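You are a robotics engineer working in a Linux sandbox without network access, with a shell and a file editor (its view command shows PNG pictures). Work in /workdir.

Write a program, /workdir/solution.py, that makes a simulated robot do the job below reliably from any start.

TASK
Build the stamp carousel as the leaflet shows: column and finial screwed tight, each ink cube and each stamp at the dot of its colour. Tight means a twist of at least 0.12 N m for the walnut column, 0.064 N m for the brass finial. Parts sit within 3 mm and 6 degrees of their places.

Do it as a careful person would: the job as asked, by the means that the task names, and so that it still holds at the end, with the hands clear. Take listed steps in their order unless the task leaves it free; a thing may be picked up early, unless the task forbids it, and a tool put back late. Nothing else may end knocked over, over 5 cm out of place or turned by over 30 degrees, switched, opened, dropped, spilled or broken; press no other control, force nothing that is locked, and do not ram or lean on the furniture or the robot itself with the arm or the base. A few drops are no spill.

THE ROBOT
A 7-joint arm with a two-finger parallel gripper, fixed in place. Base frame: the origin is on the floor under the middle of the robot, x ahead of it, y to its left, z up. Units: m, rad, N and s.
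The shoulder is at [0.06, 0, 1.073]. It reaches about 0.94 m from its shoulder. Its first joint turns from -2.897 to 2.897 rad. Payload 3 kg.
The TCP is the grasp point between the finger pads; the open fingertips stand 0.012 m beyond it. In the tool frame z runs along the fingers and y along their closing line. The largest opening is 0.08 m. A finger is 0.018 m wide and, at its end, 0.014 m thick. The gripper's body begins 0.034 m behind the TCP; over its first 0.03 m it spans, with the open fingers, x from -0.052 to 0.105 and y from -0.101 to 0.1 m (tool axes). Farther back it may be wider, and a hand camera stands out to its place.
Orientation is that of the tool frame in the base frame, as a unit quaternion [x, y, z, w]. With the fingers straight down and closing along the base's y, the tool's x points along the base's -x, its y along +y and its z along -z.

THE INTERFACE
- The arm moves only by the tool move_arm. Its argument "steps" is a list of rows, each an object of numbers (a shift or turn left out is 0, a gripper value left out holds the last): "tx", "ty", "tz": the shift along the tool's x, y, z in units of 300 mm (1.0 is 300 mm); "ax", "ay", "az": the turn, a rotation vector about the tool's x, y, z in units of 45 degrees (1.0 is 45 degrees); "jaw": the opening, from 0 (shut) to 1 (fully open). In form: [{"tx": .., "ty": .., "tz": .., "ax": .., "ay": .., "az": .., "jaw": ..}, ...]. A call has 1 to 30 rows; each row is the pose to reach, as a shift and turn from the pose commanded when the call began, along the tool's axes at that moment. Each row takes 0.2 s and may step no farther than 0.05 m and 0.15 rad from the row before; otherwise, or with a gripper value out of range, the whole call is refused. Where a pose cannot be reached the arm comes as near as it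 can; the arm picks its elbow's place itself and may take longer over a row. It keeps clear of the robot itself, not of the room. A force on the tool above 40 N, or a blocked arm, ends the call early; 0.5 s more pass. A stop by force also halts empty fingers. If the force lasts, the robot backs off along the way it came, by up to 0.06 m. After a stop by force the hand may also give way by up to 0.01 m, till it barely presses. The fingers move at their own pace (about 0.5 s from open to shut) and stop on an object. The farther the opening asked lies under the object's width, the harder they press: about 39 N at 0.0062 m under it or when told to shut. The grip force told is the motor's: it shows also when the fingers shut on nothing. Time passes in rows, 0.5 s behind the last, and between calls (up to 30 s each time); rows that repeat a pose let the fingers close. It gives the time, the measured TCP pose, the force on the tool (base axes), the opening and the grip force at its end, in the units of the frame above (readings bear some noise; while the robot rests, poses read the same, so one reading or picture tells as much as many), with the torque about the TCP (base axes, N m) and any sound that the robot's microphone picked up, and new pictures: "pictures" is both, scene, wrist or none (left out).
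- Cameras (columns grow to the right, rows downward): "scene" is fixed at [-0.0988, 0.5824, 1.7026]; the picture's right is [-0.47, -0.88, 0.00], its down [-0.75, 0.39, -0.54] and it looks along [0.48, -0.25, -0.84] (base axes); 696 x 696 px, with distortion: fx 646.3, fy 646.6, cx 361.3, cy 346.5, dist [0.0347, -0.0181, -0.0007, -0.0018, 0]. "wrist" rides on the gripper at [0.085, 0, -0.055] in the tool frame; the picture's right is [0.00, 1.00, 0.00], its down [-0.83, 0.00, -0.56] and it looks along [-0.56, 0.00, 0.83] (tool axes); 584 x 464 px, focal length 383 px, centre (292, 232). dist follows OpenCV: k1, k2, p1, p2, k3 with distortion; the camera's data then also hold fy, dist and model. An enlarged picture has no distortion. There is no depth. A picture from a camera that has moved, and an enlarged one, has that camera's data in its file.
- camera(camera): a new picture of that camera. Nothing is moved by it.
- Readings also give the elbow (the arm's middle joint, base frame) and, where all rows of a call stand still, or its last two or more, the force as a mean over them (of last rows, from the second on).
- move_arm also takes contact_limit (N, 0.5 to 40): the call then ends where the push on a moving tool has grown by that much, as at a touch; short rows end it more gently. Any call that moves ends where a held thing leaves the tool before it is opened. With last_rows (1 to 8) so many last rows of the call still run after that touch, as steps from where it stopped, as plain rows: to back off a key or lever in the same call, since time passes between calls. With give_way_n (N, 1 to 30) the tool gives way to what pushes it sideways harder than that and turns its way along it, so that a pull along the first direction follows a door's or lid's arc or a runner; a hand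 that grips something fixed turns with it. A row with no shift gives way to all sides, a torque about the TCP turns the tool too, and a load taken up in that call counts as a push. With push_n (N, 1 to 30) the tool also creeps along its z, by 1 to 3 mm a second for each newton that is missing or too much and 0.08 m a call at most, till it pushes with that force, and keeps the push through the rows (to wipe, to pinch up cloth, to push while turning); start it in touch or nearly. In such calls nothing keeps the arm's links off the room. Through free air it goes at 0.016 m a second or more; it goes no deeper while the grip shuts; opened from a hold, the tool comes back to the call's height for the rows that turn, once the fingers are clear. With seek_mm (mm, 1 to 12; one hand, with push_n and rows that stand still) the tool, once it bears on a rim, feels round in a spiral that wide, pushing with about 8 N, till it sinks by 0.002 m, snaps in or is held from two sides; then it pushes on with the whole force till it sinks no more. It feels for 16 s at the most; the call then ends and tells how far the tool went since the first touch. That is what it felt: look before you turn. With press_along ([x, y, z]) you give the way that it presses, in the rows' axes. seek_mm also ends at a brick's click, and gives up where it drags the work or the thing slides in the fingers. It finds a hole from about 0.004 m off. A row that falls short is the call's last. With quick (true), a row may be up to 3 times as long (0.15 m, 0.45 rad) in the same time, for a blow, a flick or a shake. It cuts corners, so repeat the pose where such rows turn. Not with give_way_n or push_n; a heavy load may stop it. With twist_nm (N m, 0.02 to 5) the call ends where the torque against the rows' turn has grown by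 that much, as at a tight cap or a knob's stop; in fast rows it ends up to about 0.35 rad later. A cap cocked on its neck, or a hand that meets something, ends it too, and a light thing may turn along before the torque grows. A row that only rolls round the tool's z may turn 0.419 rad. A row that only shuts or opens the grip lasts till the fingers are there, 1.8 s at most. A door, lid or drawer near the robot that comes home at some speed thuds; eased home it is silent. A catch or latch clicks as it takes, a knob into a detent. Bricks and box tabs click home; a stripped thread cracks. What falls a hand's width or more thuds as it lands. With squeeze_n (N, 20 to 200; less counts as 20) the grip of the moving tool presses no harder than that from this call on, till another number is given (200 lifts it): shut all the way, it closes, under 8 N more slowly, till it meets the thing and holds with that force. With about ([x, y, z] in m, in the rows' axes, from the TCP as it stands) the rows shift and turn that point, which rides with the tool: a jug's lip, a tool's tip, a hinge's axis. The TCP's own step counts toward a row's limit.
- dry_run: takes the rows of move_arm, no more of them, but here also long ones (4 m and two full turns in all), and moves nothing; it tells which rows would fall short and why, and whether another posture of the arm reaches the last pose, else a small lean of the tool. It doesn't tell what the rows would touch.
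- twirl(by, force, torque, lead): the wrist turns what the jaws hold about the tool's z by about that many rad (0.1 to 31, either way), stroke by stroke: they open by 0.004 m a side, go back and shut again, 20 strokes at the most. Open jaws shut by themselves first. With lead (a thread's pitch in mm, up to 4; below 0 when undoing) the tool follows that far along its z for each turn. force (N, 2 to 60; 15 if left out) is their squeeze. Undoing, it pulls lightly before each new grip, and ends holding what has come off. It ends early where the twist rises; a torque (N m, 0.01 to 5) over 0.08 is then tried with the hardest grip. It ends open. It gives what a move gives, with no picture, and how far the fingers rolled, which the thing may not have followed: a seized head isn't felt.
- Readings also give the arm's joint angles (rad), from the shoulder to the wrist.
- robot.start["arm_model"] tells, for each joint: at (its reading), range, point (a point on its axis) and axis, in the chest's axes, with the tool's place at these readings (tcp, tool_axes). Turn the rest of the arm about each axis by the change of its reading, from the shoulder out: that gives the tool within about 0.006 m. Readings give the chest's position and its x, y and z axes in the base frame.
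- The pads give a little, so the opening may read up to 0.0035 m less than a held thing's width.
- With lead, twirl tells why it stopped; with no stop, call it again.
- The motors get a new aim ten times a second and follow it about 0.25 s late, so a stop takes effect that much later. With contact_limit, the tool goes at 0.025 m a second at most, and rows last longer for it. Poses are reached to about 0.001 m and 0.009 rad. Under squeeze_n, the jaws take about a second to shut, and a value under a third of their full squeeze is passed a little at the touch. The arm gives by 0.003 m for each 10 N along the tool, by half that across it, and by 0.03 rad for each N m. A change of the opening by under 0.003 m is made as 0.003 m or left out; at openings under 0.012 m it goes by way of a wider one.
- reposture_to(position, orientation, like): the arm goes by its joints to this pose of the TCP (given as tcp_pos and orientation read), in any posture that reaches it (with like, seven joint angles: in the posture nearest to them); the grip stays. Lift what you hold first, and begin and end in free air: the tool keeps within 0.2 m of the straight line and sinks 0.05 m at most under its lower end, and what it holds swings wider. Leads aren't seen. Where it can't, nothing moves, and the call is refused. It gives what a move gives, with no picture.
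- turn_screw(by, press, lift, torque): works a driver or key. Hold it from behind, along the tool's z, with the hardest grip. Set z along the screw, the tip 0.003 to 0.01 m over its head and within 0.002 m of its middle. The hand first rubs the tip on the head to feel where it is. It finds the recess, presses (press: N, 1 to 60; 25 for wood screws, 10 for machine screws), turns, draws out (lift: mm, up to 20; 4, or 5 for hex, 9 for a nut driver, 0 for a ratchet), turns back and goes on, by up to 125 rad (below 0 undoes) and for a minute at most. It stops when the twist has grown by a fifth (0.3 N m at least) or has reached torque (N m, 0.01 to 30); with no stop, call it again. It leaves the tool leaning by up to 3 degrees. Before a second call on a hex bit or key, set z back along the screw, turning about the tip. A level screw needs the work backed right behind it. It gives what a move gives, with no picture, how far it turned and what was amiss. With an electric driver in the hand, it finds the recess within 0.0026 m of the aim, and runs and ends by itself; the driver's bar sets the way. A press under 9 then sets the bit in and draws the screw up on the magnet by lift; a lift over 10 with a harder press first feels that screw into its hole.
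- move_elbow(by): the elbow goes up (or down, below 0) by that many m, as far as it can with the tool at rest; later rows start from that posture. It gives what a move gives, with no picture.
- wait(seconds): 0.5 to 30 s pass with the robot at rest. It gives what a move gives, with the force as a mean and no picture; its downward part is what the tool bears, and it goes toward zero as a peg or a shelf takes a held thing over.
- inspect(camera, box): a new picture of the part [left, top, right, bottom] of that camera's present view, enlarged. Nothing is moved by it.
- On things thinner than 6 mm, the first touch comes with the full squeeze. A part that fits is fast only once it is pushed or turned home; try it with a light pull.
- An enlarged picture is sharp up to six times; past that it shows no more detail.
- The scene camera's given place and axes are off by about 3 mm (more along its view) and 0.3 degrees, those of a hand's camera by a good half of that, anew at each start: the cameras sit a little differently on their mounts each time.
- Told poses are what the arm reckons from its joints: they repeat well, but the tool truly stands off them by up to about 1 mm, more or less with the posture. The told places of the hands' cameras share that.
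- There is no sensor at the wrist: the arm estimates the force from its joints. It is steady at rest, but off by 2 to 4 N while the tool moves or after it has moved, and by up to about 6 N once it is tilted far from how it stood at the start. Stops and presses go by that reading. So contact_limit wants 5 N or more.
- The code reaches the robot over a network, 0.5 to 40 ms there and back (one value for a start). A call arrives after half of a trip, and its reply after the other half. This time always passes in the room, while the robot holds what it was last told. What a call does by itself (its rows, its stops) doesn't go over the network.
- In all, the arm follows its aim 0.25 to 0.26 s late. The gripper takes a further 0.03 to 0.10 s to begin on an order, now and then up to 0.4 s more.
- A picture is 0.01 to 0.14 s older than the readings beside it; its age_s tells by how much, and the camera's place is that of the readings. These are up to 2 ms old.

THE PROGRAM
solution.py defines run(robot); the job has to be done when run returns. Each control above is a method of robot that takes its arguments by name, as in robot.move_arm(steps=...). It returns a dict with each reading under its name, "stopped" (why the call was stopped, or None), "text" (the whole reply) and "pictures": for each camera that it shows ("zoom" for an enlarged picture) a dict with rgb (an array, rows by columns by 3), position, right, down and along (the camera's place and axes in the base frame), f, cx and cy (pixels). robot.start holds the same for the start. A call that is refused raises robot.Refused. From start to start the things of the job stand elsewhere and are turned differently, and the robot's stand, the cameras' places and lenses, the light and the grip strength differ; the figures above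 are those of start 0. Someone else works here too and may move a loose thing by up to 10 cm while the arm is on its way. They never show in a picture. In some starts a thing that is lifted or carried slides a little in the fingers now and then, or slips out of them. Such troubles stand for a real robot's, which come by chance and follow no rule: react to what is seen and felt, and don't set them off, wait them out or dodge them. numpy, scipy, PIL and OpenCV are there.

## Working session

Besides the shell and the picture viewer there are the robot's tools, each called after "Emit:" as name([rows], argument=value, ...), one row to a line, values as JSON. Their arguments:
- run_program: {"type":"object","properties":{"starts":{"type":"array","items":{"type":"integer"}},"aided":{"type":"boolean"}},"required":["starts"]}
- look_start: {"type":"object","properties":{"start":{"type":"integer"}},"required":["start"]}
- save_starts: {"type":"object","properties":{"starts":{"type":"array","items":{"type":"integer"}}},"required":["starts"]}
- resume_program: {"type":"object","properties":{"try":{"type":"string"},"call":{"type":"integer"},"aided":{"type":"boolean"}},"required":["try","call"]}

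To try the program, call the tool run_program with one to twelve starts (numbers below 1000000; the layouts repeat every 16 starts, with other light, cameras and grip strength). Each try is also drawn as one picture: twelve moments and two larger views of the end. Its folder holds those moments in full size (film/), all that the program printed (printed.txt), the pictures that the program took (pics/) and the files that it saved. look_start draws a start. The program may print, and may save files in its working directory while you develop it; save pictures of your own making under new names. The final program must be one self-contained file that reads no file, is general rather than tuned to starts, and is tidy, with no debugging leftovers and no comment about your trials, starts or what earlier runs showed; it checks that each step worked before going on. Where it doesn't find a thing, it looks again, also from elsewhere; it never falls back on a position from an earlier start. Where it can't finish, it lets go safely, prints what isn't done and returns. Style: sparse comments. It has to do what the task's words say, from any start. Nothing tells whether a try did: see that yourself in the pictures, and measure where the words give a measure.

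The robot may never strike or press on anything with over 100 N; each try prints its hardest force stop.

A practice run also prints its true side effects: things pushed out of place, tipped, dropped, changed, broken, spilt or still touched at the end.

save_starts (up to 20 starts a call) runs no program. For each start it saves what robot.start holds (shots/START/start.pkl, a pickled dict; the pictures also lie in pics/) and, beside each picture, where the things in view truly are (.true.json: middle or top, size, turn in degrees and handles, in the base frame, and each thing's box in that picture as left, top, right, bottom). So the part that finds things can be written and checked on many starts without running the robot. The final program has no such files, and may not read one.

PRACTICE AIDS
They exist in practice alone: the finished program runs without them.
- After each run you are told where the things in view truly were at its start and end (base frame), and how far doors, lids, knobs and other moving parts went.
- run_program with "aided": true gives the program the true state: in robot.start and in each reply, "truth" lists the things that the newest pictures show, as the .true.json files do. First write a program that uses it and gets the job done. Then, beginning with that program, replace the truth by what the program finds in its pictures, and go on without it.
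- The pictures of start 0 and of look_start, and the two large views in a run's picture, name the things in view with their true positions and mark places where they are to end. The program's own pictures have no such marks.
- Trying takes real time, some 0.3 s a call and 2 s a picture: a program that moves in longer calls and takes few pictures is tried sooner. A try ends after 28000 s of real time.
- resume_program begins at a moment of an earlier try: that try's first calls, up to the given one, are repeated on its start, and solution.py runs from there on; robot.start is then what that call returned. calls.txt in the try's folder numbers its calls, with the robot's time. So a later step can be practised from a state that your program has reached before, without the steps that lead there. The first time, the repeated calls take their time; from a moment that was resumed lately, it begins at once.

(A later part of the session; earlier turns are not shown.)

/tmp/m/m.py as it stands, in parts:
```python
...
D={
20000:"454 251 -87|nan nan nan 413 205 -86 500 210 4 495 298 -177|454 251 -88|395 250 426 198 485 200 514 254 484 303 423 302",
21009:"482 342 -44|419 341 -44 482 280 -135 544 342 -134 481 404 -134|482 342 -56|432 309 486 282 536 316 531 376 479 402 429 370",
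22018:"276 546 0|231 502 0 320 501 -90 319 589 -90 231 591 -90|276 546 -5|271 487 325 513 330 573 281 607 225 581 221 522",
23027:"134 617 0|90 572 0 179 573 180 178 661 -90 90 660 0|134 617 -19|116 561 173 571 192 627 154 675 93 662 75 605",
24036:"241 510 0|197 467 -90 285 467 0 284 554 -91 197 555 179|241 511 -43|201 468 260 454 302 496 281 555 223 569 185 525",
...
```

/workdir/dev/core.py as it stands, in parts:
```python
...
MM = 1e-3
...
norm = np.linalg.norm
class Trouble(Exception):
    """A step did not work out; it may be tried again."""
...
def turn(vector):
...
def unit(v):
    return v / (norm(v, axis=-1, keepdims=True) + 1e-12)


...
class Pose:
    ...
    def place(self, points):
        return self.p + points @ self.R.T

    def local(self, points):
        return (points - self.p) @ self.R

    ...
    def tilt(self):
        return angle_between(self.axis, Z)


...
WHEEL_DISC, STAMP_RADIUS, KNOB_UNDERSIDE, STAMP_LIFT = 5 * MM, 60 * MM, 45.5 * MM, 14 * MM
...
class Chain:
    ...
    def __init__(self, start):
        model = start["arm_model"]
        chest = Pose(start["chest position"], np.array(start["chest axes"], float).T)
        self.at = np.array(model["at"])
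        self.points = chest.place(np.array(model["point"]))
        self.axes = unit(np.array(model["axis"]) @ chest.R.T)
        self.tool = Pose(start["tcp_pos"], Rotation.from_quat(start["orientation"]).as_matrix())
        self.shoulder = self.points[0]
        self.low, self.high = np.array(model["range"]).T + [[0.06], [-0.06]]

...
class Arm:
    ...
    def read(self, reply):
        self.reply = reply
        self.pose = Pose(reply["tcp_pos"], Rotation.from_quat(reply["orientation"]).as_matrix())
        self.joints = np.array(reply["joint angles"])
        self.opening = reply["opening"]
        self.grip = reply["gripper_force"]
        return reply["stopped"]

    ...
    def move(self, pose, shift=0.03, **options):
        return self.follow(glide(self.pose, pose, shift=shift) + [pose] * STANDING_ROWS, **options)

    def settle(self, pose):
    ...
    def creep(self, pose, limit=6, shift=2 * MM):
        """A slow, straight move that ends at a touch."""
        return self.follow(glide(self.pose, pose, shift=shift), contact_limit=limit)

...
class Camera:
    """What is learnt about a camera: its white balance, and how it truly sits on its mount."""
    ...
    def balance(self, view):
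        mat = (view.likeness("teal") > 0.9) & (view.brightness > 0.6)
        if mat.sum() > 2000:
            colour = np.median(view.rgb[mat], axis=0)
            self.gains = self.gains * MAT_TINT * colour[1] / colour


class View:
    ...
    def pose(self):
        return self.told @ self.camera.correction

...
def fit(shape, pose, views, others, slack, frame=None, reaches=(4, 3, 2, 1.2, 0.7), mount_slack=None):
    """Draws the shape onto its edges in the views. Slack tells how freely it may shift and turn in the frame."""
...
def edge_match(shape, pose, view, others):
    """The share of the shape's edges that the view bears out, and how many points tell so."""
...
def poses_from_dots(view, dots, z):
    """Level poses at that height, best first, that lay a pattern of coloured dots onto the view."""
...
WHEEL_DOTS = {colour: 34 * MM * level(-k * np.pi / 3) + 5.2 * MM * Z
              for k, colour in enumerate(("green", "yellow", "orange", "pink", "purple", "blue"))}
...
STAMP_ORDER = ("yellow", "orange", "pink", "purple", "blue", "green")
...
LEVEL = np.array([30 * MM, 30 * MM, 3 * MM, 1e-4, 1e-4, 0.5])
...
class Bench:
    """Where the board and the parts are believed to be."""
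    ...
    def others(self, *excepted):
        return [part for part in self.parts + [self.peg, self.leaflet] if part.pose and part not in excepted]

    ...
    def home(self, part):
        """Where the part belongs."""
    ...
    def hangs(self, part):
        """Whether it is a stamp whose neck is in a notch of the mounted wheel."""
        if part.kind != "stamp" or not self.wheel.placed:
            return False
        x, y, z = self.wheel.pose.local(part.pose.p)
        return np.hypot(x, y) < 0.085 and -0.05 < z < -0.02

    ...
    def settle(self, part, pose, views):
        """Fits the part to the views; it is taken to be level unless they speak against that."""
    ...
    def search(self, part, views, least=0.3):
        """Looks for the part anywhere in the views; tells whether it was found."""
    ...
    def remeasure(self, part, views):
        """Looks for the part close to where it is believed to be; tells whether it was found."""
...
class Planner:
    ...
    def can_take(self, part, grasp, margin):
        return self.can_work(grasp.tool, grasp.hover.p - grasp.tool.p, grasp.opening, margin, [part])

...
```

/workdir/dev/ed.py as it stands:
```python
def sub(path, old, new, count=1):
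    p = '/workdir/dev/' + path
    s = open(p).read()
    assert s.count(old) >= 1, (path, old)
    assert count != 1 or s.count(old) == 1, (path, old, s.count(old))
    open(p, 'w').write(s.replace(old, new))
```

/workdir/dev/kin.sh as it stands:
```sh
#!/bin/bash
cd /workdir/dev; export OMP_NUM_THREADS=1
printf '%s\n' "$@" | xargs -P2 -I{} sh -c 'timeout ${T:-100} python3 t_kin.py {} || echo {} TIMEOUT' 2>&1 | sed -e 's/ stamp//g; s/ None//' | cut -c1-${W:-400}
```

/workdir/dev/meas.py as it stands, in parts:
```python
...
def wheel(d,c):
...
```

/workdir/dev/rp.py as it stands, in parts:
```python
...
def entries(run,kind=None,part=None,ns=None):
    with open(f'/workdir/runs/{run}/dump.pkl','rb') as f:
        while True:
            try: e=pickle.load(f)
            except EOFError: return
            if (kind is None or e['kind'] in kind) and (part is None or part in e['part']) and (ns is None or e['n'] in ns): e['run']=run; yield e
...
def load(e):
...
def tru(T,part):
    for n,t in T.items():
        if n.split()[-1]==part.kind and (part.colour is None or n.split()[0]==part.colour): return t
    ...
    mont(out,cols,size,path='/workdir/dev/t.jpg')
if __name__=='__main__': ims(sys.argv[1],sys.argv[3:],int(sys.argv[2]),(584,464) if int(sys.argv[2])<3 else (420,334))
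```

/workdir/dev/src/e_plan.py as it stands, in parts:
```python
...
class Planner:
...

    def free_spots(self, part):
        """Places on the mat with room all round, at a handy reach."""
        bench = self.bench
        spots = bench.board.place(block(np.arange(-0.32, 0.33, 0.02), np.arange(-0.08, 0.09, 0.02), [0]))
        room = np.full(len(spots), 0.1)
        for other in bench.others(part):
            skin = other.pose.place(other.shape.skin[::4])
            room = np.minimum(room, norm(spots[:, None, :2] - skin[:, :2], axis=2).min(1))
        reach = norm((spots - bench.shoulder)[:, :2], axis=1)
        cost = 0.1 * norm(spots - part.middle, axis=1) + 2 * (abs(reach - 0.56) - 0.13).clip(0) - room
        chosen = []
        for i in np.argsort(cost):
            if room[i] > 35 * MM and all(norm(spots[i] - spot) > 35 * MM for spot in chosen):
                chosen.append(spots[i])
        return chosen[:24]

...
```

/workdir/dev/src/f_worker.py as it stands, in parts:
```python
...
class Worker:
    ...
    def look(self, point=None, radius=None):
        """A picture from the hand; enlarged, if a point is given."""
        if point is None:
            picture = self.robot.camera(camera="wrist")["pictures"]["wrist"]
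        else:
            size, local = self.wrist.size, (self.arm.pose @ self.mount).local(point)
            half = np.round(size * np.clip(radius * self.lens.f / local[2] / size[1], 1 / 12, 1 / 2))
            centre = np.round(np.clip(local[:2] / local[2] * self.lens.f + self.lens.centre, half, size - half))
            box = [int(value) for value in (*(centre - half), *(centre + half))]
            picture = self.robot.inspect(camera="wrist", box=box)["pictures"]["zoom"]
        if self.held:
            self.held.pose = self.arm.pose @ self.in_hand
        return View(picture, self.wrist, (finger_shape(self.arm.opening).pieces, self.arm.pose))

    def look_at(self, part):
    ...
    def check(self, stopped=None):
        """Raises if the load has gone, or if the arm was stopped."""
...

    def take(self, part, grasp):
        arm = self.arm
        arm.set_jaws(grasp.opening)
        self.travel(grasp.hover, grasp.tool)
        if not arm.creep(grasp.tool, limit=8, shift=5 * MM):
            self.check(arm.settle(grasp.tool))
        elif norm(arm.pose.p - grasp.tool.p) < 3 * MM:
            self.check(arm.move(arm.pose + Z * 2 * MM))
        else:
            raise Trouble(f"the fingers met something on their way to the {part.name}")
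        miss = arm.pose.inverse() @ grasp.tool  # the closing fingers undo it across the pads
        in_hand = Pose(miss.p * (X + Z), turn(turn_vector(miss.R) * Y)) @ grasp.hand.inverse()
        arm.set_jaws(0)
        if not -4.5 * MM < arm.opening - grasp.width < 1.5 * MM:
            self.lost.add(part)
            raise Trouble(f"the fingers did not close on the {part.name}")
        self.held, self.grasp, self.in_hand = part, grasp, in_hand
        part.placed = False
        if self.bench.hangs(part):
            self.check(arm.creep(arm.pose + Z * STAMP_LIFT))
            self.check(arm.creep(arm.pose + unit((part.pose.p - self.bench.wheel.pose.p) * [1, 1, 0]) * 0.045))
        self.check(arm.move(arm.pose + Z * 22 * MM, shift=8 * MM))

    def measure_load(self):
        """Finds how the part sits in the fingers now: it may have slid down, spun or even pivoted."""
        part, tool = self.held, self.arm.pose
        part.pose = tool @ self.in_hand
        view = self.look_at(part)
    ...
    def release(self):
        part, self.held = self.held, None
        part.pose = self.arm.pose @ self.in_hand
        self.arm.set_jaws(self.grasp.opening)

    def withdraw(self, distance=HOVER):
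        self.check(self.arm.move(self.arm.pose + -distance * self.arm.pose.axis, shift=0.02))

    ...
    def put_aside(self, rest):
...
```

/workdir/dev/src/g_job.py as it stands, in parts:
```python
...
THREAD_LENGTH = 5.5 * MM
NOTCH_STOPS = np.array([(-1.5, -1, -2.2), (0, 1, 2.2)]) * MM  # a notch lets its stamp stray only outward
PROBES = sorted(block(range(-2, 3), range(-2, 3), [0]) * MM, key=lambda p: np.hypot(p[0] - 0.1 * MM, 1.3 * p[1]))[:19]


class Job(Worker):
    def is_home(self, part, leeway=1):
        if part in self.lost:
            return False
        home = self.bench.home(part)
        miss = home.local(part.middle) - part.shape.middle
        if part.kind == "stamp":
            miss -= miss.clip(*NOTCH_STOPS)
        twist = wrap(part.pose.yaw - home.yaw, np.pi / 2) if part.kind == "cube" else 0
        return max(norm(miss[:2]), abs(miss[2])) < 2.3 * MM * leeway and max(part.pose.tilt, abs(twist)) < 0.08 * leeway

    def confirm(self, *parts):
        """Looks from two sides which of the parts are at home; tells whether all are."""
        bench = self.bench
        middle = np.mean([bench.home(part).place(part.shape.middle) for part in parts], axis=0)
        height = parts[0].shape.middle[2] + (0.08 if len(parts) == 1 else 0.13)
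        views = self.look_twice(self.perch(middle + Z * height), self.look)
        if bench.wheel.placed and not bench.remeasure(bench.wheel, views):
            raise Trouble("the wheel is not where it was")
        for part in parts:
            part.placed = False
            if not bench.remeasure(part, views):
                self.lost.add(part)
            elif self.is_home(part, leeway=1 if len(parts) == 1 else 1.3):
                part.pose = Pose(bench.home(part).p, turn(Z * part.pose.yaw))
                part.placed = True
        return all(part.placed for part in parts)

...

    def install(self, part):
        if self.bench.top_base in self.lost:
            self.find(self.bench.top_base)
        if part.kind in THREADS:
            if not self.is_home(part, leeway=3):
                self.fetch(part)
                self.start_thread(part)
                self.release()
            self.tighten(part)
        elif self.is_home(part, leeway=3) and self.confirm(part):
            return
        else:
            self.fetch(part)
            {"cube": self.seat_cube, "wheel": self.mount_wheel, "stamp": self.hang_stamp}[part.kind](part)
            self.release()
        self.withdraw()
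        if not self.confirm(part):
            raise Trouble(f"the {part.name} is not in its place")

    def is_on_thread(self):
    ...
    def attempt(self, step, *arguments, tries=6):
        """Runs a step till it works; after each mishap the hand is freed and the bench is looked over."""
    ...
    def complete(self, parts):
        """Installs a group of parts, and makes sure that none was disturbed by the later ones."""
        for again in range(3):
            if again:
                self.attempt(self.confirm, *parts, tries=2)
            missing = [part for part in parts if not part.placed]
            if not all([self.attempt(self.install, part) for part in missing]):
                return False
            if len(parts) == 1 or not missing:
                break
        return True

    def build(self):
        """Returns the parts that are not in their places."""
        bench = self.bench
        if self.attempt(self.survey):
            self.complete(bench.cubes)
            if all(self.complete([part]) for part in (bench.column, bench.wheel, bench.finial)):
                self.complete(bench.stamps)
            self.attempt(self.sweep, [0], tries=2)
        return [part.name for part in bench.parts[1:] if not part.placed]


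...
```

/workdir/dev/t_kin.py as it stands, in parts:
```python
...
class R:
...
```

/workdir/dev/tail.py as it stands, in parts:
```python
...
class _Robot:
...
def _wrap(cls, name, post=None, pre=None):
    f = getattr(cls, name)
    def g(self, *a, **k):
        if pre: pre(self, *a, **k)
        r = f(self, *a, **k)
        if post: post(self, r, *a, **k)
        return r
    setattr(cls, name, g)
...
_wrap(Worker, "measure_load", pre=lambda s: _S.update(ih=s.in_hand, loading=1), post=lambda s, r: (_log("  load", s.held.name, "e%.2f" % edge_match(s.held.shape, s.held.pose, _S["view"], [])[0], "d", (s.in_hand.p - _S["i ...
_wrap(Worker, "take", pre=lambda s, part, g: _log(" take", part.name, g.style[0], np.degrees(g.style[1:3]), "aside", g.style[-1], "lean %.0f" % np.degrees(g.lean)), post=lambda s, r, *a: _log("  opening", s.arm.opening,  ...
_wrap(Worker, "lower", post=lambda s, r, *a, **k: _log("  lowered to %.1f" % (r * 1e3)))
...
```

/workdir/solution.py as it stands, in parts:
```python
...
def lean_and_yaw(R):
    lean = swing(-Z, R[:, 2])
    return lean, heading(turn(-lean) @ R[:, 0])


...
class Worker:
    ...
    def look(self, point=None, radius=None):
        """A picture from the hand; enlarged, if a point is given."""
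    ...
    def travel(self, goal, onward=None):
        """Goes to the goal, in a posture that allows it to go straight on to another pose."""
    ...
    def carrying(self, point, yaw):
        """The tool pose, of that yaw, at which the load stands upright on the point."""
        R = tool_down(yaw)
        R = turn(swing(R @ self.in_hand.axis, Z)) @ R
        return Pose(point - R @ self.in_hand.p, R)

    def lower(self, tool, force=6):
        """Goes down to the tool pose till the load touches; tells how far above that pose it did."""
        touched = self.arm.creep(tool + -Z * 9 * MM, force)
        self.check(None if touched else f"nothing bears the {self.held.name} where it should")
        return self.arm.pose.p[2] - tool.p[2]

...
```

```bash
cd /workdir && cat > dev/t_rad3.py <<'E'
from rp import *
import json,re,multiprocessing as mp
src=open('/tmp/m/m.py').read(); exec(src[src.index('D={'):src.index('A=[]')])
COL=['pink','orange','yellow','green','blue','purple']
def pic(f):
    j=json.load(open(f[:-4]+'.json')); j['rgb']=np.array(Image.open(f).convert('RGB'))
    for k in ('position','right','down','along'): j[k]=np.array(j[k])
    return j
def rel(B,V,st,wheel):
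    out=[]
    for v in V:
        oth=[p for p in B.stamps+[B.finial]]
        w=fit(B.wheel.shape,wheel,[v],oth,np.array([30*MM,30*MM,3*MM,0.02,0.02,0.5]),reaches=(4,3,2,1.2,0.7,0.5))
        B.wheel.pose=w
        row=[]
        for s in st:
            h=B.home(s); oth=[p for p in B.stamps+[B.finial,B.wheel] if p is not s]
            p=fit(s.shape,h,[v],oth,np.array([30*MM,30*MM,1e-6,1e-4,1e-4,1e-4]),reaches=(4,3,2,1.2,0.7,0.5))
            row.append([*(h.local(p.p)[:2]*1e3),edge_match(s.shape,p,v,oth)[0]])
        out.append(row)
    return np.array(out)
def one(s):
    run=glob.glob(f'/workdir/runs/02[45]_start{s}')[0]
    fs=sorted(glob.glob(run+'/pics/*_wrist.png'),key=lambda f:int(f.split('/')[-1].split('_')[0]))
    f,c,w,st=[np.array(x.split(),float) for x in D[s].split('|')]
    cam=Camera('wrist',None); cam.balance(View(pic(fs[2]),cam))
    V=[View(pic(x),cam) for x in fs[-3:-1]]
    B=Bench(np.zeros(3)); wheel=Pose([w[0]*MM,w[1]*MM,0.862],turn(Z*np.radians(w[2]+90))); B.wheel.pose=wheel
    for p in B.stamps+[B.finial]: p.pose=B.home(p)
    S=[next(p for p in B.stamps if p.colour==c) for c in COL]
    m=rel(B,V,S,wheel)
    st=st.reshape(6,2); t=np.hypot(st[:,0]-w[0],st[:,1]-w[1])-60
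    return s,m,t
if __name__=='__main__':
    with mp.Pool(2) as p: R=p.map(one,list(D))
    for s,m,t in R: print(s,'true',t,'| v1',m[0,:,0],'v2',m[1,:,0],'tan',m[:,:,1].mean(0))
    M=np.array([m for _,m,_ in R]); T=np.array([t for *_,t in R])
    np.set_printoptions(precision=2)
    d=M[:,:,:,0].mean(1)-T; print('mean-true',d.mean(),d.std(),'views differ',(M[:,0,:,0]-M[:,1,:,0]).std(),'spread',M[:,:,:,0].mean(1).std(),'max dist',np.sort(norm(M[...,:2].mean(1),axis=-1).ravel())[-6:])
E
cd dev && python t_rad3.py
```

```text
20000 true [-1.  -0.1 -0.3  0.1  0.  -0.3] | v1 [-0.6 -0.8 -1.4 -1.3 -2.4 -1.5] v2 [-1.8 -1.6 -1.  -0.8 -1.1 -0.8] tan [-0.8  0.3 -1.4  0.7 -1.5 -0.6]
21009 true [-0.1  0.1 -0.1 -0.4  0.1 -0.1] | v1 [-0.6  0.6  0.  -0.4 -0.7 -0.7] v2 [-2.1 -0.1 -0.  -0.5 -0.4 -1. ] tan [ 0.3  0.6  0.3  0.  -1.3 -1.2]
22018 true [-0.8 -0.9  0.4  1.2  1.9  0. ] | v1 [-0.9 -1.4  0.1 -1.2 -0.2 -0.4] v2 [-1.9 -1.6  0.3  0.3  0.6 -1.2] tan [ 0.8  1.2  1.   0.4  0.8 -1.6]
23027 true [-1.2  0.3 -1.1  1.4  0.9  0.2] | v1 [-1.6 -0.1 -1.2 -1.  -1.4 -0.8] v2 [-2.4 -1.1 -1.   0.8  1.  -0.2] tan [ 0.8 -1.3 -1.  -0.   1.3 -0.5]
24036 true [-1.3  0.1  2.8 -0.5  0.7 -2.3] | v1 [-2.  -0.5  2.1 -1.3  0.5 -2. ] v2 [-2.3 -1.5  2.1 -0.8  0.5 -2.2] tan [-0.5  1.5 -0.5  0.9 -0.2 -1.1]
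25045 true [-1.5  0.4  0.5  0.5 -0.2 -0.2] | v1 [-1.5 -0.1  0.3 -1.2 -2.7 -0.5] v2 [-2.5 -0.7  0.4  0.6 -1.  -0.9] tan [ 0.  -1.4  0.2  0.1  0.  -1.2]
26054 true [-0.3  0.6 -0.8 -0.2  0.3 -1.8] | v1 [-0.9 -0.3 -1.5 -1.8 -2.1 -2.9] v2 [-2.3 -0.6 -1.4 -0.6 -0.1 -2.4] tan [ 0.1  1.4  1.2 -0.3 -0.9 -1.6]
27063 true [-1.3 -1.1 -1.1  0.1 -0.6 -1.2] | v1 [-1.1 -1.  -2.  -0.8 -1.5 -1.6] v2 [-1.9 -2.9 -2.2 -0.6 -1.3 -2.8] tan [ 0.7  1.1  1.2 -1.4 -0.9 -1. ]
28072 true [-1.5  0.1  0.2 -0.1  0.1 -0.3] | v1 [-1.6 -0.7 -0.4 -1.5 -2.4 -1.1] v2 [-2.8 -1.1 -0.3 -0.3 -0.6 -0.6] tan [-1.4  1.5  1.3  0.6 -0.7 -0.6]
29081 true [ 0.7  0.4 -0.4 -0.5  0.4 -0.4] | v1 [-0.3 -0.2 -1.1 -1.8 -1.3 -1.8] v2 [-1.8 -0.6 -0.9 -0.8  0.2 -1.3] tan [-0.7 -1.   1.1 -0.1 -0.9  0.3]
30090 true [ 0.1  0.7 -0.1  0.2 -0.9 -0.5] | v1 [-0.4  0.4 -0.5 -0.1 -1.1 -0.4] v2 [-1.9 -0.3 -0.2 -0.  -0.9 -0.5] tan [-0.3  0.6 -1.  -1.   0.3 -0. ]
31099 true [-1.   0.7  0.2  0.   0.1 -0.5] | v1 [-0.7  0.4 -0.1 -0.3  0.5 -0.2] v2 [-0.9  0.2 -0.1 -0.1  0.3 -0.5] tan [-0.7  1.6 -0.7 -1.3  0.6 -0. ]
32108 true [-2.1 -0.6  0.9 -1.5  0.1 -1.8] | v1 [-2.2 -0.6  0.4 -2.  -0.8 -1.7] v2 [-3.5 -1.6  0.4 -1.8 -0.4 -2.3] tan [-0.5  1.2  1.3 -0.2 -0.3 -0.5]
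33117 true [ 2.1 -0.5  0.1 -0.1  0.4  1.1] | v1 [ 0.5 -0.9 -0.4 -1.5 -2.  -0. ] v2 [-0.  -1.4 -0.2  0.1 -0.3 -0.4] tan [-0.   0.8 -0.3 -1.3 -1.3 -1.3]
34126 true [ 0.2 -0.9  1.3  0.2 -0.4  0.4] | v1 [ 0.4 -0.9 -0.2 -0.5 -0.5  0.3] v2 [-1.1 -1.6 -0.1 -0.6 -0.6  0.1] tan [-0.3  0.6  0.4  0.5  0.4 -0.3]
35135 true [-1.5  2.6  0.5  0.5  1.2 -1.7] | v1 [-2.5  2.1 -0.  -0.7 -0.8 -3. ] v2 [-3.7  1.7  0.2  0.2  0.6 -2.5] tan [-0.9 -1.2 -0.7 -0.3 -1.1 -1.5]
mean-true -0.7468681388260944 0.49394564894199194 views differ 0.892862927416168 spread 0.8944939662886956 max dist [2.42 2.63 2.92 3.07 3.13 3.2 ]
```

```bash
cd /workdir && cat > dev/t_rad4.py <<'E'
from t_rad3 import *
def hist(s,colour,t0):
    run=glob.glob(f'/workdir/runs/02[45]_start{s}')[0]
    calls=[(int(l.split()[0]),float(l.split()[1])) for l in open(run+'/calls.txt') if l.split()[-1] in('camera','inspect')]
    fs=sorted(glob.glob(run+'/pics/*.png'),key=lambda f:int(f.split('/')[-1].split('_')[0]))[2:]
    f,c,w,st=[np.array(x.split(),float) for x in D[s].split('|')]
    cam=Camera('wrist',None); cam.balance(View(pic([x for x in fs if 'wrist' in x][1]),cam))
    for (n,t),x in zip(calls,fs):
        if t<t0: continue
        if 'wrist' not in x: print(n,t,x.split('/')[-1]); continue
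        v=View(pic(x),cam); B=Bench(np.zeros(3))
        ps=[p for p in poses_from_dots(v,WHEEL_DOTS,0.862) if norm(p.p[:2]-w[:2]*MM)<0.01]
        if not ps: print(n,t,'no wheel'); continue
        B.wheel.pose=ps[0]
        for p in B.stamps+[B.finial]: p.pose=B.home(p)
        S=[next(p for p in B.stamps if p.colour==colour)]
        print(n,t,x.split('/')[-1],'yaw %.1f'%np.degrees(ps[0].yaw),rel(B,[v],S,ps[0])[0,0])
hist(35135,'orange',790); hist(24036,'yellow',790)
E
cd dev && python t_rad4.py | cut -c1-90
```

```text
419 811.8 469_wrist.png yaw 7.4 [-1.8  3.5  0.3]
423 817.6 473_wrist.png yaw 7.7 [ 0.1 -0.4  0.1]
429 829.5 480_zoom.png
433 835.2 484_zoom.png
446 854.1 497_zoom.png
447 854.2 no wheel
465 881.8 517_wrist.png yaw 9.1 [ 1.1 -1.3  0.1]
469 887.6 521_wrist.png yaw 9.0 [ 0.4 -4.6  0.2]
475 900.2 527_zoom.png
479 906.0 531_zoom.png
489 918.5 542_zoom.png
490 918.7 no wheel
509 948.4 562_wrist.png yaw 7.9 [0.6 0.3 0.8]
513 954.3 566_wrist.png yaw 8.1 [1.8 1.1 0.6]
519 965.1 572_zoom.png
523 970.9 577_zoom.png
537 989.9 591_zoom.png
538 990.1 no wheel
553 1013.8 607_wrist.png yaw 3.1 [ 2.  -0.9  0.8]
557 1019.5 612_wrist.png yaw 2.9 [ 2.5 -2.5  0.6]
562 1028.0 617_zoom.png
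566 1033.8 621_zoom.png
581 1053.7 636_zoom.png
582 1053.8 no wheel
600 1084.5 656_wrist.png yaw -1.3 [1.6 0.  0.9]
604 1093.0 660_wrist.png yaw -1.4 [ 1.9 -0.4  0.3]
609 1099.9 665_zoom.png
613 1105.7 669_zoom.png
628 1127.3 684_zoom.png
629 1127.5 no wheel
641 1150.0 698_wrist.png yaw -3.9 [ 1.9 -0.1  1. ]
645 1158.6 702_wrist.png yaw -2.9 [-0.2 -1.4  0.3]
650 1167.3 707_zoom.png
654 1173.1 711_zoom.png
666 1191.0 723_zoom.png
667 1191.2 no wheel
683 1216.4 741_wrist.png yaw -7.7 [0. 0. 0.]
687 1222.2 745_wrist.png yaw -7.9 [ 1.2 -0.2  0.3]
692 1230.8 750_wrist.png yaw -6.6 [ 2.1 -1.6  0.9]
696 1236.7 754_wrist.png yaw -6.2 [ 1.7 -0.7  0.8]
701 1248.4 759_wrist.png yaw -6.5 [ 2.6 -1.3  0.7]
419 825.3 467_wrist.png yaw 55.8 [-2.7  3.8  0.2]
423 831.0 471_wrist.png yaw 55.8 [-0.8  0.9  0.1]
429 842.3 478_zoom.png
433 848.0 482_zoom.png
455 875.0 no wheel
458 877.6 507_wrist.png yaw 55.4 [ 3.1 -0.6  0.1]
461 880.1 no wheel
466 891.4 516_zoom.png
470 897.2 520_zoom.png
487 920.2 537_zoom.png
500 943.3 551_zoom.png
504 949.0 555_zoom.png
520 970.5 571_zoom.png
532 990.7 584_zoom.png
536 996.5 588_zoom.png
551 1016.9 603_zoom.png
552 1017.1 604_wrist.png yaw 56.1 [-6.1  0.1  0.1]
562 1033.4 614_wrist.png yaw 56.5 [ 0.4 -0.8  0.8]
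566 1039.1 619_wrist.png yaw 55.7 [ 0.5 -0.5  0.8]
572 1050.6 625_zoom.png
576 1056.3 629_zoom.png
587 1070.1 640_zoom.png
588 1070.2 no wheel
606 1097.9 660_wrist.png yaw 52.1 [-0.6 -1.   0.8]
610 1103.6 664_wrist.png yaw 54.3 [ 1.3 -2.   0.7]
616 1113.5 670_zoom.png
620 1119.2 674_zoom.png
635 1139.5 689_zoom.png
636 1139.6 no wheel
654 1167.0 709_wrist.png yaw 52.8 [0. 0. 0.]
658 1172.6 713_wrist.png yaw 51.5 [0.8 0.1 0.4]
663 1180.3 718_zoom.png
667 1186.0 722_zoom.png
682 1207.1 737_zoom.png
683 1207.6 no wheel
700 1236.2 756_wrist.png yaw 49.5 [1.2 0.4 0.9]
704 1244.7 760_wrist.png yaw 50.3 [1.1 0.2 0.8]
709 1251.5 765_zoom.png
713 1257.2 769_zoom.png
727 1276.2 784_zoom.png
728 1276.6 no wheel
746 1303.9 803_wrist.png yaw 49.6 [0. 0. 0.]
750 1309.8 807_wrist.png yaw 49.4 [1.1 0.3 0.9]
756 1324.4 813_zoom.png
760 1330.0 817_zoom.png
773 1344.4 831_zoom.png
784 1359.8 842_zoom.png
788 1365.6 846_zoom.png
804 1388.2 862_zoom.png
820 1416.9 879_zoom.png
824 1422.6 883_zoom.png
839 1443.4 898_zoom.png
840 1443.5 no wheel
858 1470.7 917_wrist.png yaw 46.9 [ 2.1 -0.7  0.7]
863 1477.8 922_wrist.png yaw 47.1 [ 2.1 -0.6  0.7]
868 1486.3 927_wrist.png yaw 47.0 [ 2.1 -0.6  0.8]
872 1492.0 932_wrist.png yaw 47.0 [ 1.9 -0.7  0.8]
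878 1503.2 938_wrist.png yaw 45.8 [ 2.5 -0.8  0.8]
```

```bash
cd /workdir && cat > dev/t_rad5.py <<'E'
from rp import *
import os
runs=[r for r in sorted(os.listdir('/workdir/runs')) if r[:3] in sys.argv[1:]]
for run in runs:
    ser={}; tilt=[]
    for e in entries(run,['rem','load']):
        T=e['truth']; w=T.get('notched wheel')
        if not w or w['centre'][2]<0.87 or not e['parts']['brass finial'][1] or (e['part']!='wheel' or len(e['views'])!=2): continue
        tilt.append((w['tilt'],int(w['yaw'])))
        for c in STAMP_ORDER:
            s=T[c+' flower stamp']; d=(np.array(s['centre'])-w['centre'])*1e3
            if abs(d[2]+19)<2 and norm(d[:2])<70: ser.setdefault(c,[]).append(norm(d[:2])-60)
    print(run,tilt)
    for c,v in ser.items(): print('   %-7s'%c,np.array(v))
E
cd dev && python t_rad5.py 019 026; cd ..; python - <<'E'
import glob,re,numpy as np
rows={}
for f in sorted(glob.glob('runs/02[0-36]_*/log.txt')):
    seen={}
    for l in open(f):
        m=re.search(r'home\? (\w+) (\w+) stamp \[(.*)\]',l)
        if m: seen.setdefault(m[2],[]).append(float(m[3].split()[0]))
    for c,v in seen.items():
        if len(v)==2: rows.setdefault(c,[]).append(v)
for c,v in rows.items():
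    v=np.array(v); d=v[:,1]-v[:,0]; print(c,len(v),'drift',d.mean().round(2),d.std().round(2),np.sort(d)[[0,1,-2,-1]].round(1),'final',np.sort(v[:,1])[-3:])
E
```

```text
019_start11 [(0, 17), (2, 17), (2, 14), (0, 12), (0, 12), (0, 13), (0, 13)]
   yellow  [-0.6 -1.9 -1.3 -0.5 -0.5 -1.2 -1.2]
   orange  [-1.5 -1.5 -1.2 -0.2 -0.2]
   pink    [0.2 0.  0.4 0.4]
   purple  [-0.5 -0.5 -0.5 -0.5]
   blue    [-0.2 -0.5 -0.5]
   green   [-1.8 -1.8]
019_start12 [(0, 0), (2, -2), (2, -6), (0, -8), (0, -10), (0, -9), (0, -9)]
   yellow  [-0.5 -0.1  0.  -0.8 -0.8 -0.8]
   orange  [1.  0.6 0.4 1.1 1.1]
   pink    [-0.7 -0.5 -1.1 -0.3 -0.3]
   purple  [0.2 0.7 0.7 0.7]
   blue    [ 0.3 -0.3 -0.3]
   green   [0. 0.]
019_start13 [(0, -30), (2, -30), (2, -37), (0, -37), (0, -35), (0, -34), (0, -34)]
   yellow  [ 1.  -0.5  0.3  0.2  0.2]
   pink    [-0.  -0.6 -0.9 -0.9 -0.9]
   orange  [0.5 0.4 0.4 0.4]
   purple  [-1.5 -1.7 -1.7 -1.7]
   blue    [0.8 0.8 0.8]
   green   [0.5 0.5]
019_start2 [(0, -8), (2, -8), (2, -11), (0, -14), (0, -16), (0, -17), (0, -17)]
   yellow  [1.1 1.1 0.6 0.6 0.6]
   pink    [ 0.4 -0.1  0.7  0.7  0.7]
   orange  [ 0.1 -0.6  0.1  0.1]
   purple  [0.2 0.6 0.4 0.4]
   blue    [0.1 0.1 0.1]
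   green   [0.4 0.4]
019_start7 [(0, -35), (2, -35), (2, -40), (0, -43), (0, -41), (0, -43), (0, -43)]
   yellow  [1.2 0.  0.9 1.6 1.6 1.6]
   orange  [-0.9 -0.8 -0.2 -0.5 -0.5]
   pink    [-0.5 -1.3 -0.5 -0.5 -0.5]
   purple  [-0.3 -0.8 -0.3 -0.3]
   blue    [-0.5  0.2  0.2]
   green   [0.9 0.9]
019_start8 [(0, 1), (2, 1), (2, -3), (0, -7), (0, -8), (0, -7), (0, -7)]
   yellow  [0.9 0.5 1.1 1.5 1.5]
   pink    [-0.8 -0.5 -0.5 -0.6 -0.6]
   orange  [-0.  -0.2 -0.  -0. ]
   purple  [0.4 0.  0.4 0.4]
   blue    [0. 0. 0.]
   green   [0.7 0.7]
026_start24036 [(0, -34), (2, -34), (2, -37), (0, -41), (0, -41), (0, -41), (0, -41)]
   yellow  [-0.8 -0.7  0.   0.  -1.  -1. ]
   orange  [-0.2 -0.2 -0.2 -0.2]
   pink    [-0.5 -0.5 -0.5 -0.5]
   purple  [-0.8 -1.  -0.8 -0.8]
   blue    [-0.9 -0.9 -0.9]
   green   [0.9 0.9]
026_start35135 [(0, -93), (2, -97), (2, -100), (0, -102), (0, -103), (0, -106), (0, -106)]
   yellow  [-0.1  0.2  0.1 -0.2 -0.3 -0.3]
   orange  [ 1.1 -0.6 -0.6 -0.6 -0.6]
   pink    [ 0.  -0.3 -0.3 -1.2 -1.2]
   purple  [-0.2 -0.5 -0.6 -0.6]
   blue    [-0.5 -0.6 -0.6]
   green   [-0.5 -0.5]
yellow 36 drift -0.03 0.62 [-1.2 -1.1  0.9  2. ] final [1.2 1.2 2. ]
orange 36 drift -0.12 0.67 [-1.9 -1.2  1.1  1.3] final [0.8 1.  1.3]
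pink 36 drift -0.32 0.52 [-1.4 -1.4  0.6  0.7] final [0.5 0.5 0.7]
purple 36 drift 0.24 0.48 [-1.4 -0.4  1.1  1.4] final [1.3 1.9 2.3]
blue 36 drift 0.19 0.32 [-0.3 -0.3  0.9  1.1] final [0.8 1.3 1.5]
green 36 drift 0.11 0.2 [-0.2 -0.2  0.5  0.7] final [0.8 0.9 2.1]
```

```bash
cd /workdir && cat > dev/t_rad6.py <<'E'
from rp import *
import os, multiprocessing as mp
def one(run):
    out=[]; es=list(entries(run,['rem']))
    for i,e in enumerate(es):
        if e['part']!='wheel' or len(e['views'])!=2 or not e['truth']: continue
        if [x['n'] for x in es[i+1:i+7]]!=[e['n']]*6: continue
        try: B,wheel,V=load(e)
        except Exception: continue
        if not all(p.placed for p in B.stamps) or not B.remeasure(wheel,V): continue
        tw=tru(e['truth'],wheel)
        def miss(s,p,w=None): return (B.home(s).local(p.p))[0]*1e3
        rows={s:[norm((np.array(tru(e['truth'],s)['centre'])-tw['centre'])[:2])*1e3-60] for s in B.stamps}
        for s in B.stamps:
            s.placed=False; B.remeasure(s,V); rows[s].append(miss(s,s.pose))
        w0=wheel.pose
        for s in B.stamps:
            p=fit(s.shape,B.home(s),V,B.others(s,B.peg),np.array([30*MM,30*MM,1e-6,1e-4,1e-4,1e-4]),reaches=(3,2,1.2,0.7,0.5)); rows[s].append(miss(s,p))
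        per={s:[] for s in B.stamps}; per2={s:[] for s in B.stamps}
        for v in V:
            wheel.pose=fit(wheel.shape,w0,[v],B.others(wheel,B.peg),LEVEL,reaches=(2,1.2,0.7,0.5))
            for s in B.stamps:
                p=fit(s.shape,B.home(s),[v],B.others(s,B.peg),np.array([30*MM,30*MM,1e-6,1e-4,1e-4,1e-4]),reaches=(3,2,1.2,0.7,0.5)); per[s].append(miss(s,p))
        for s in B.stamps: out.append(rows[s]+[np.mean(per[s]),per[s][0],per[s][1]])
    return out
if __name__=='__main__':
    runs=[r for r in sorted(os.listdir('/workdir/runs')) if ('015'<=r[:3]<='019' or r[:3]=='026') and os.path.exists(f'/workdir/runs/{r}/dump.pkl')]
    with mp.Pool(2) as p: A=np.array(sum(p.map(one,runs),[]))
    np.set_printoptions(precision=2)
    d=A[:,1:]-A[:,:1]; print(len(A),d.mean(0),d.std(0),abs(d-d.mean(0)).max(0))
E
cd dev && python t_rad6.py; cd ..; ls runs/026_start35135/v07*
```

```text
90 [-0.01 -0.07 -0.65 -0.64 -0.67] [0.43 0.4  0.42 0.53 0.55] [1.36 1.25 0.97 1.16 1.46]
runs/026_start35135/v0704_rem_green_stamp.jpg
runs/026_start35135/v0704_rem_wheel.jpg
runs/026_start35135/v0713_rem_blue_stamp.jpg
runs/026_start35135/v0713_rem_green_stamp.jpg
runs/026_start35135/v0713_rem_orange_stamp.jpg
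runs/026_start35135/v0713_rem_pink_stamp.jpg
runs/026_start35135/v0713_rem_purple_stamp.jpg
runs/026_start35135/v0713_rem_wheel.jpg
runs/026_start35135/v0713_rem_yellow_stamp.jpg
```

```bash
cd /workdir/dev && cat ed.py && python - <<'E'
from ed import sub
W,J='src/f_worker.py','src/g_job.py'
sub(W,'''    def take(self, part, grasp):
        arm = self.arm
''','''    def take(self, part, grasp):
        self.close_on(part, grasp)
        self.unhook()
        self.check(self.arm.move(self.arm.pose + Z * 22 * MM, shift=8 * MM))

    def close_on(self, part, grasp):
        arm = self.arm
''')
sub(W,'''        part.placed = False
        if self.bench.hangs(part):
            self.check(arm.creep(arm.pose + Z * STAMP_LIFT))
            self.check(arm.creep(arm.pose + unit((part.pose.p - self.bench.wheel.pose.p) * [1, 1, 0]) * 0.045))
        self.check(arm.move(arm.pose + Z * 22 * MM, shift=8 * MM))
''','''        part.placed = False

    def unhook(self):
        """Draws the load out of the wheel, if it is in a notch."""
        arm, bench, part = self.arm, self.bench, self.held
        part.pose = arm.pose @ self.in_hand
        if bench.hangs(part):
            self.check(arm.creep(arm.pose + Z * (bench.home(part).p[2] + STAMP_LIFT - part.pose.p[2])))
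            self.check(arm.creep(arm.pose + unit((part.pose.p - bench.wheel.pose.p) * [1, 1, 0]) * 0.045))
''')
sub(J,'''# a notch lets its stamp stray only outward
''','''# a notch lets its stamp stray only outward
STRAY_LIMIT = 1.4 * MM
''')
sub(J,'''class Job(Worker):
    def is_home(self, part, leeway=1):
        if part in self.lost:
            return False
        home = self.bench.home(part)
        miss = home.local(part.middle) - part.shape.middle
''','''class Job(Worker):
    def miss(self, part):
        """How far the part is from its home; for a stamp, x runs outward along the notch."""
        return self.bench.home(part).local(part.middle) - part.shape.middle

    def is_home(self, part, leeway=1):
        if part in self.lost:
            return False
        home, miss = self.bench.home(part), self.miss(part)
''')
sub(J,'''                part.pose = Pose(bench.home(part).p, turn(Z * part.pose.yaw))
                part.placed = True
''','''                stray = self.miss(part)[0] if part.kind == "stamp" else 0
                part.pose = Pose(bench.home(part).place(X * stray), turn(Z * part.pose.yaw))
                part.placed = True
''')
sub(J,'''    def install(self, part):
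''','''    def ease_home(self, stamp):
        """Shifts a hanging stamp along its notch: stamps creep while the half-loaded wheel rocks."""
        arm, planner, outward = self.arm, self.planner, self.bench.home(stamp).R[:, 0]
        grasps = sorted(planner.grasps(stamp, straight=True), key=lambda g: round(2 * abs(g.tool.R[:, 1] @ outward)))
        grasp = next((grasp for grasp in grasps if planner.can_take(stamp, grasp, 4 * MM)), None)
        if not grasp:
            raise Trouble(f"the hand cannot get at the {stamp.name}")
        self.close_on(stamp, grasp)
        stamp.pose = arm.pose @ self.in_hand
        self.check(arm.settle(arm.pose + (Z * 0.5 * MM - outward * self.miss(stamp)[0])))
        self.leave(stamp)

    def leave(self, part):
        """Lets go of the part, and makes sure that it is at home."""
        if self.held:
            self.release()
        self.withdraw()
        if not self.confirm(part):
            raise Trouble(f"the {part.name} is not in its place")

    def install(self, part):
''')
sub(J,'''[part.kind](part)
            self.release()
        self.withdraw()
        if not self.confirm(part):
            raise Trouble(f"the {part.name} is not in its place")
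''','''[part.kind](part)
        self.leave(part)
''')
sub(J,'''                if self.held:
                    self.put_aside(rest)
''','''                if self.held:
                    self.unhook()
                    self.put_aside(rest)
''')
sub(J,'''        for again in range(3):
            if again:
                self.attempt(self.confirm, *parts, tries=2)
            missing = [part for part in parts if not part.placed]
            if not all([self.attempt(self.install, part) for part in missing]):
                return False
            if len(parts) == 1 or not missing:
                break
''','''        for again in range(5):
            if again:
                self.attempt(self.confirm, *parts, tries=2)
            missing = [part for part in parts if not part.placed]
            strays = [part for part in parts if part.placed and abs(self.miss(part)[0]) > STRAY_LIMIT]
            if not all([self.attempt(self.install, part) for part in missing]):
                return False
            if len(parts) == 1 or not (missing or strays):
                break
            for stamp in () if missing else strays:
                self.attempt(self.ease_home, stamp, tries=1)
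''')
E
awk 'length>120{print FILENAME": "FNR}' src/*.py; sed -n '/def complete/,/def build/p' src/g_job.py
```

```text
def sub(path, old, new, count=1):
    p = '/workdir/dev/' + path
    s = open(p).read()
    assert s.count(old) >= 1, (path, old)
    assert count != 1 or s.count(old) == 1, (path, old, s.count(old))
    open(p, 'w').write(s.replace(old, new))
    def complete(self, parts):
        """Installs a group of parts, and makes sure that none was disturbed by the later ones."""
        for again in range(5):
            if again:
                self.attempt(self.confirm, *parts, tries=2)
            missing = [part for part in parts if not part.placed]
            strays = [part for part in parts if part.placed and abs(self.miss(part)[0]) > STRAY_LIMIT]
            if not all([self.attempt(self.install, part) for part in missing]):
                return False
            if len(parts) == 1 or not (missing or strays):
                break
            for stamp in () if missing else strays:
                self.attempt(self.ease_home, stamp, tries=1)
        return True

    def build(self):
```

```bash
cd /workdir/dev && python - <<'E'
from ed import sub
P,J='src/e_plan.py','src/g_job.py'
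s=open('/workdir/dev/'+J).read()
a,b=s.index('    def ease_home'),s.index('    def leave')
sub(J,s[a:b],'''    def ease_home(self, stamp):
        """Shifts a hanging stamp along its notch, without lifting it out."""
        arm, bench = self.arm, self.bench
        self.travel(self.planner.grasp_in_notch(stamp).hover)
        if not bench.remeasure(bench.wheel, [self.look()]):
            raise Trouble("the wheel is not where it was")
        self.close_on(stamp, self.planner.grasp_in_notch(stamp))
        stamp.pose = arm.pose @ self.in_hand
        self.check(arm.settle(arm.pose + bench.home(stamp).R @ [-self.miss(stamp)[0], 0, 0.5 * MM]))
        self.leave(stamp)

''')
s=open('/workdir/dev/'+J).read()
a,b=s.index('        for again in range(5)'),s.index('    def build')
sub(J,s[a:b],'''        for again in range(3):
            if again:
                self.attempt(self.confirm, *parts, tries=2)
            missing = [part for part in parts if not part.placed]
            if not all([self.attempt(self.install, part) for part in missing]):
                return False
            if len(parts) == 1 or not missing:
                break
        return True

    def true_up(self, stamps):
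        """Stamps can creep along their notches while the half-loaded wheel rocks."""
        for _ in range(3):
            strays = [stamp for stamp in stamps if stamp.placed and abs(self.miss(stamp)[0]) > STRAY_LIMIT]
            if not strays:
                return
            for stamp in strays:
                self.attempt(self.ease_home, stamp, tries=1)
            self.attempt(self.confirm, *stamps, tries=2)
            self.complete(stamps)

''')
sub(J,'''                self.complete(bench.stamps)
''','''                self.complete(bench.stamps)
                self.true_up(bench.stamps)
''')
sub(P,'''    def free_spots(self, part):''','''    def grasp_in_notch(self, stamp):
        """A grasp of a hanging stamp; the fingers close across its notch if they can."""
        outward = self.bench.home(stamp).R[:, 0]
        for grasp in sorted(self.grasps(stamp, straight=True), key=lambda g: round(2 * abs(g.tool.R[:, 1] @ outward))):
            if self.can_take(stamp, grasp, 4 * MM):
                return grasp
        raise Trouble(f"the hand cannot get at the {stamp.name}")

    def free_spots(self, part):''')
sub('tail.py','_wrap(Worker, "take",','_wrap(Worker, "close_on",')
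open('x_stray.py','w').write('''
_OFF = dict(yellow=1.8, orange=1.7, pink=-1.7, purple=1.7, blue=-1.6, green=1.9)
def _misplace(s, r, stamp):
    arm = s.arm; home = s.bench.home(stamp); tool = s.carrying(home.place(X * _OFF[stamp.colour] * MM), lean_and_yaw(arm.pose.R)[1])
    arm.move(tool + Z * 5 * MM); arm.settle(tool + Z * 5 * MM); s.lower(tool, force=5)
_wrap(Job, "hang_stamp", post=_misplace)
''')
E
awk 'length>120{print FILENAME": "FNR}' src/*.py; ./build.sh dev/x_stray.py; tail -8 ../solution.py; ./kin.sh 2>&1 | tail -5
```

```text
    except Exception: _log(_tb.format_exc()); raise
    _log("END cpu %.0f" % (_time.process_time() - t))

_OFF = dict(yellow=1.8, orange=1.7, pink=-1.7, purple=1.7, blue=-1.6, green=1.9)
def _misplace(s, r, stamp):
    arm = s.arm; home = s.bench.home(stamp); tool = s.carrying(home.place(X * _OFF[stamp.colour] * MM), lean_and_yaw(arm.pose.R)[1])
    arm.move(tool + Z * 5 * MM); arm.settle(tool + Z * 5 * MM); s.lower(tool, force=5)
_wrap(Job, "hang_stamp", post=_misplace)
```

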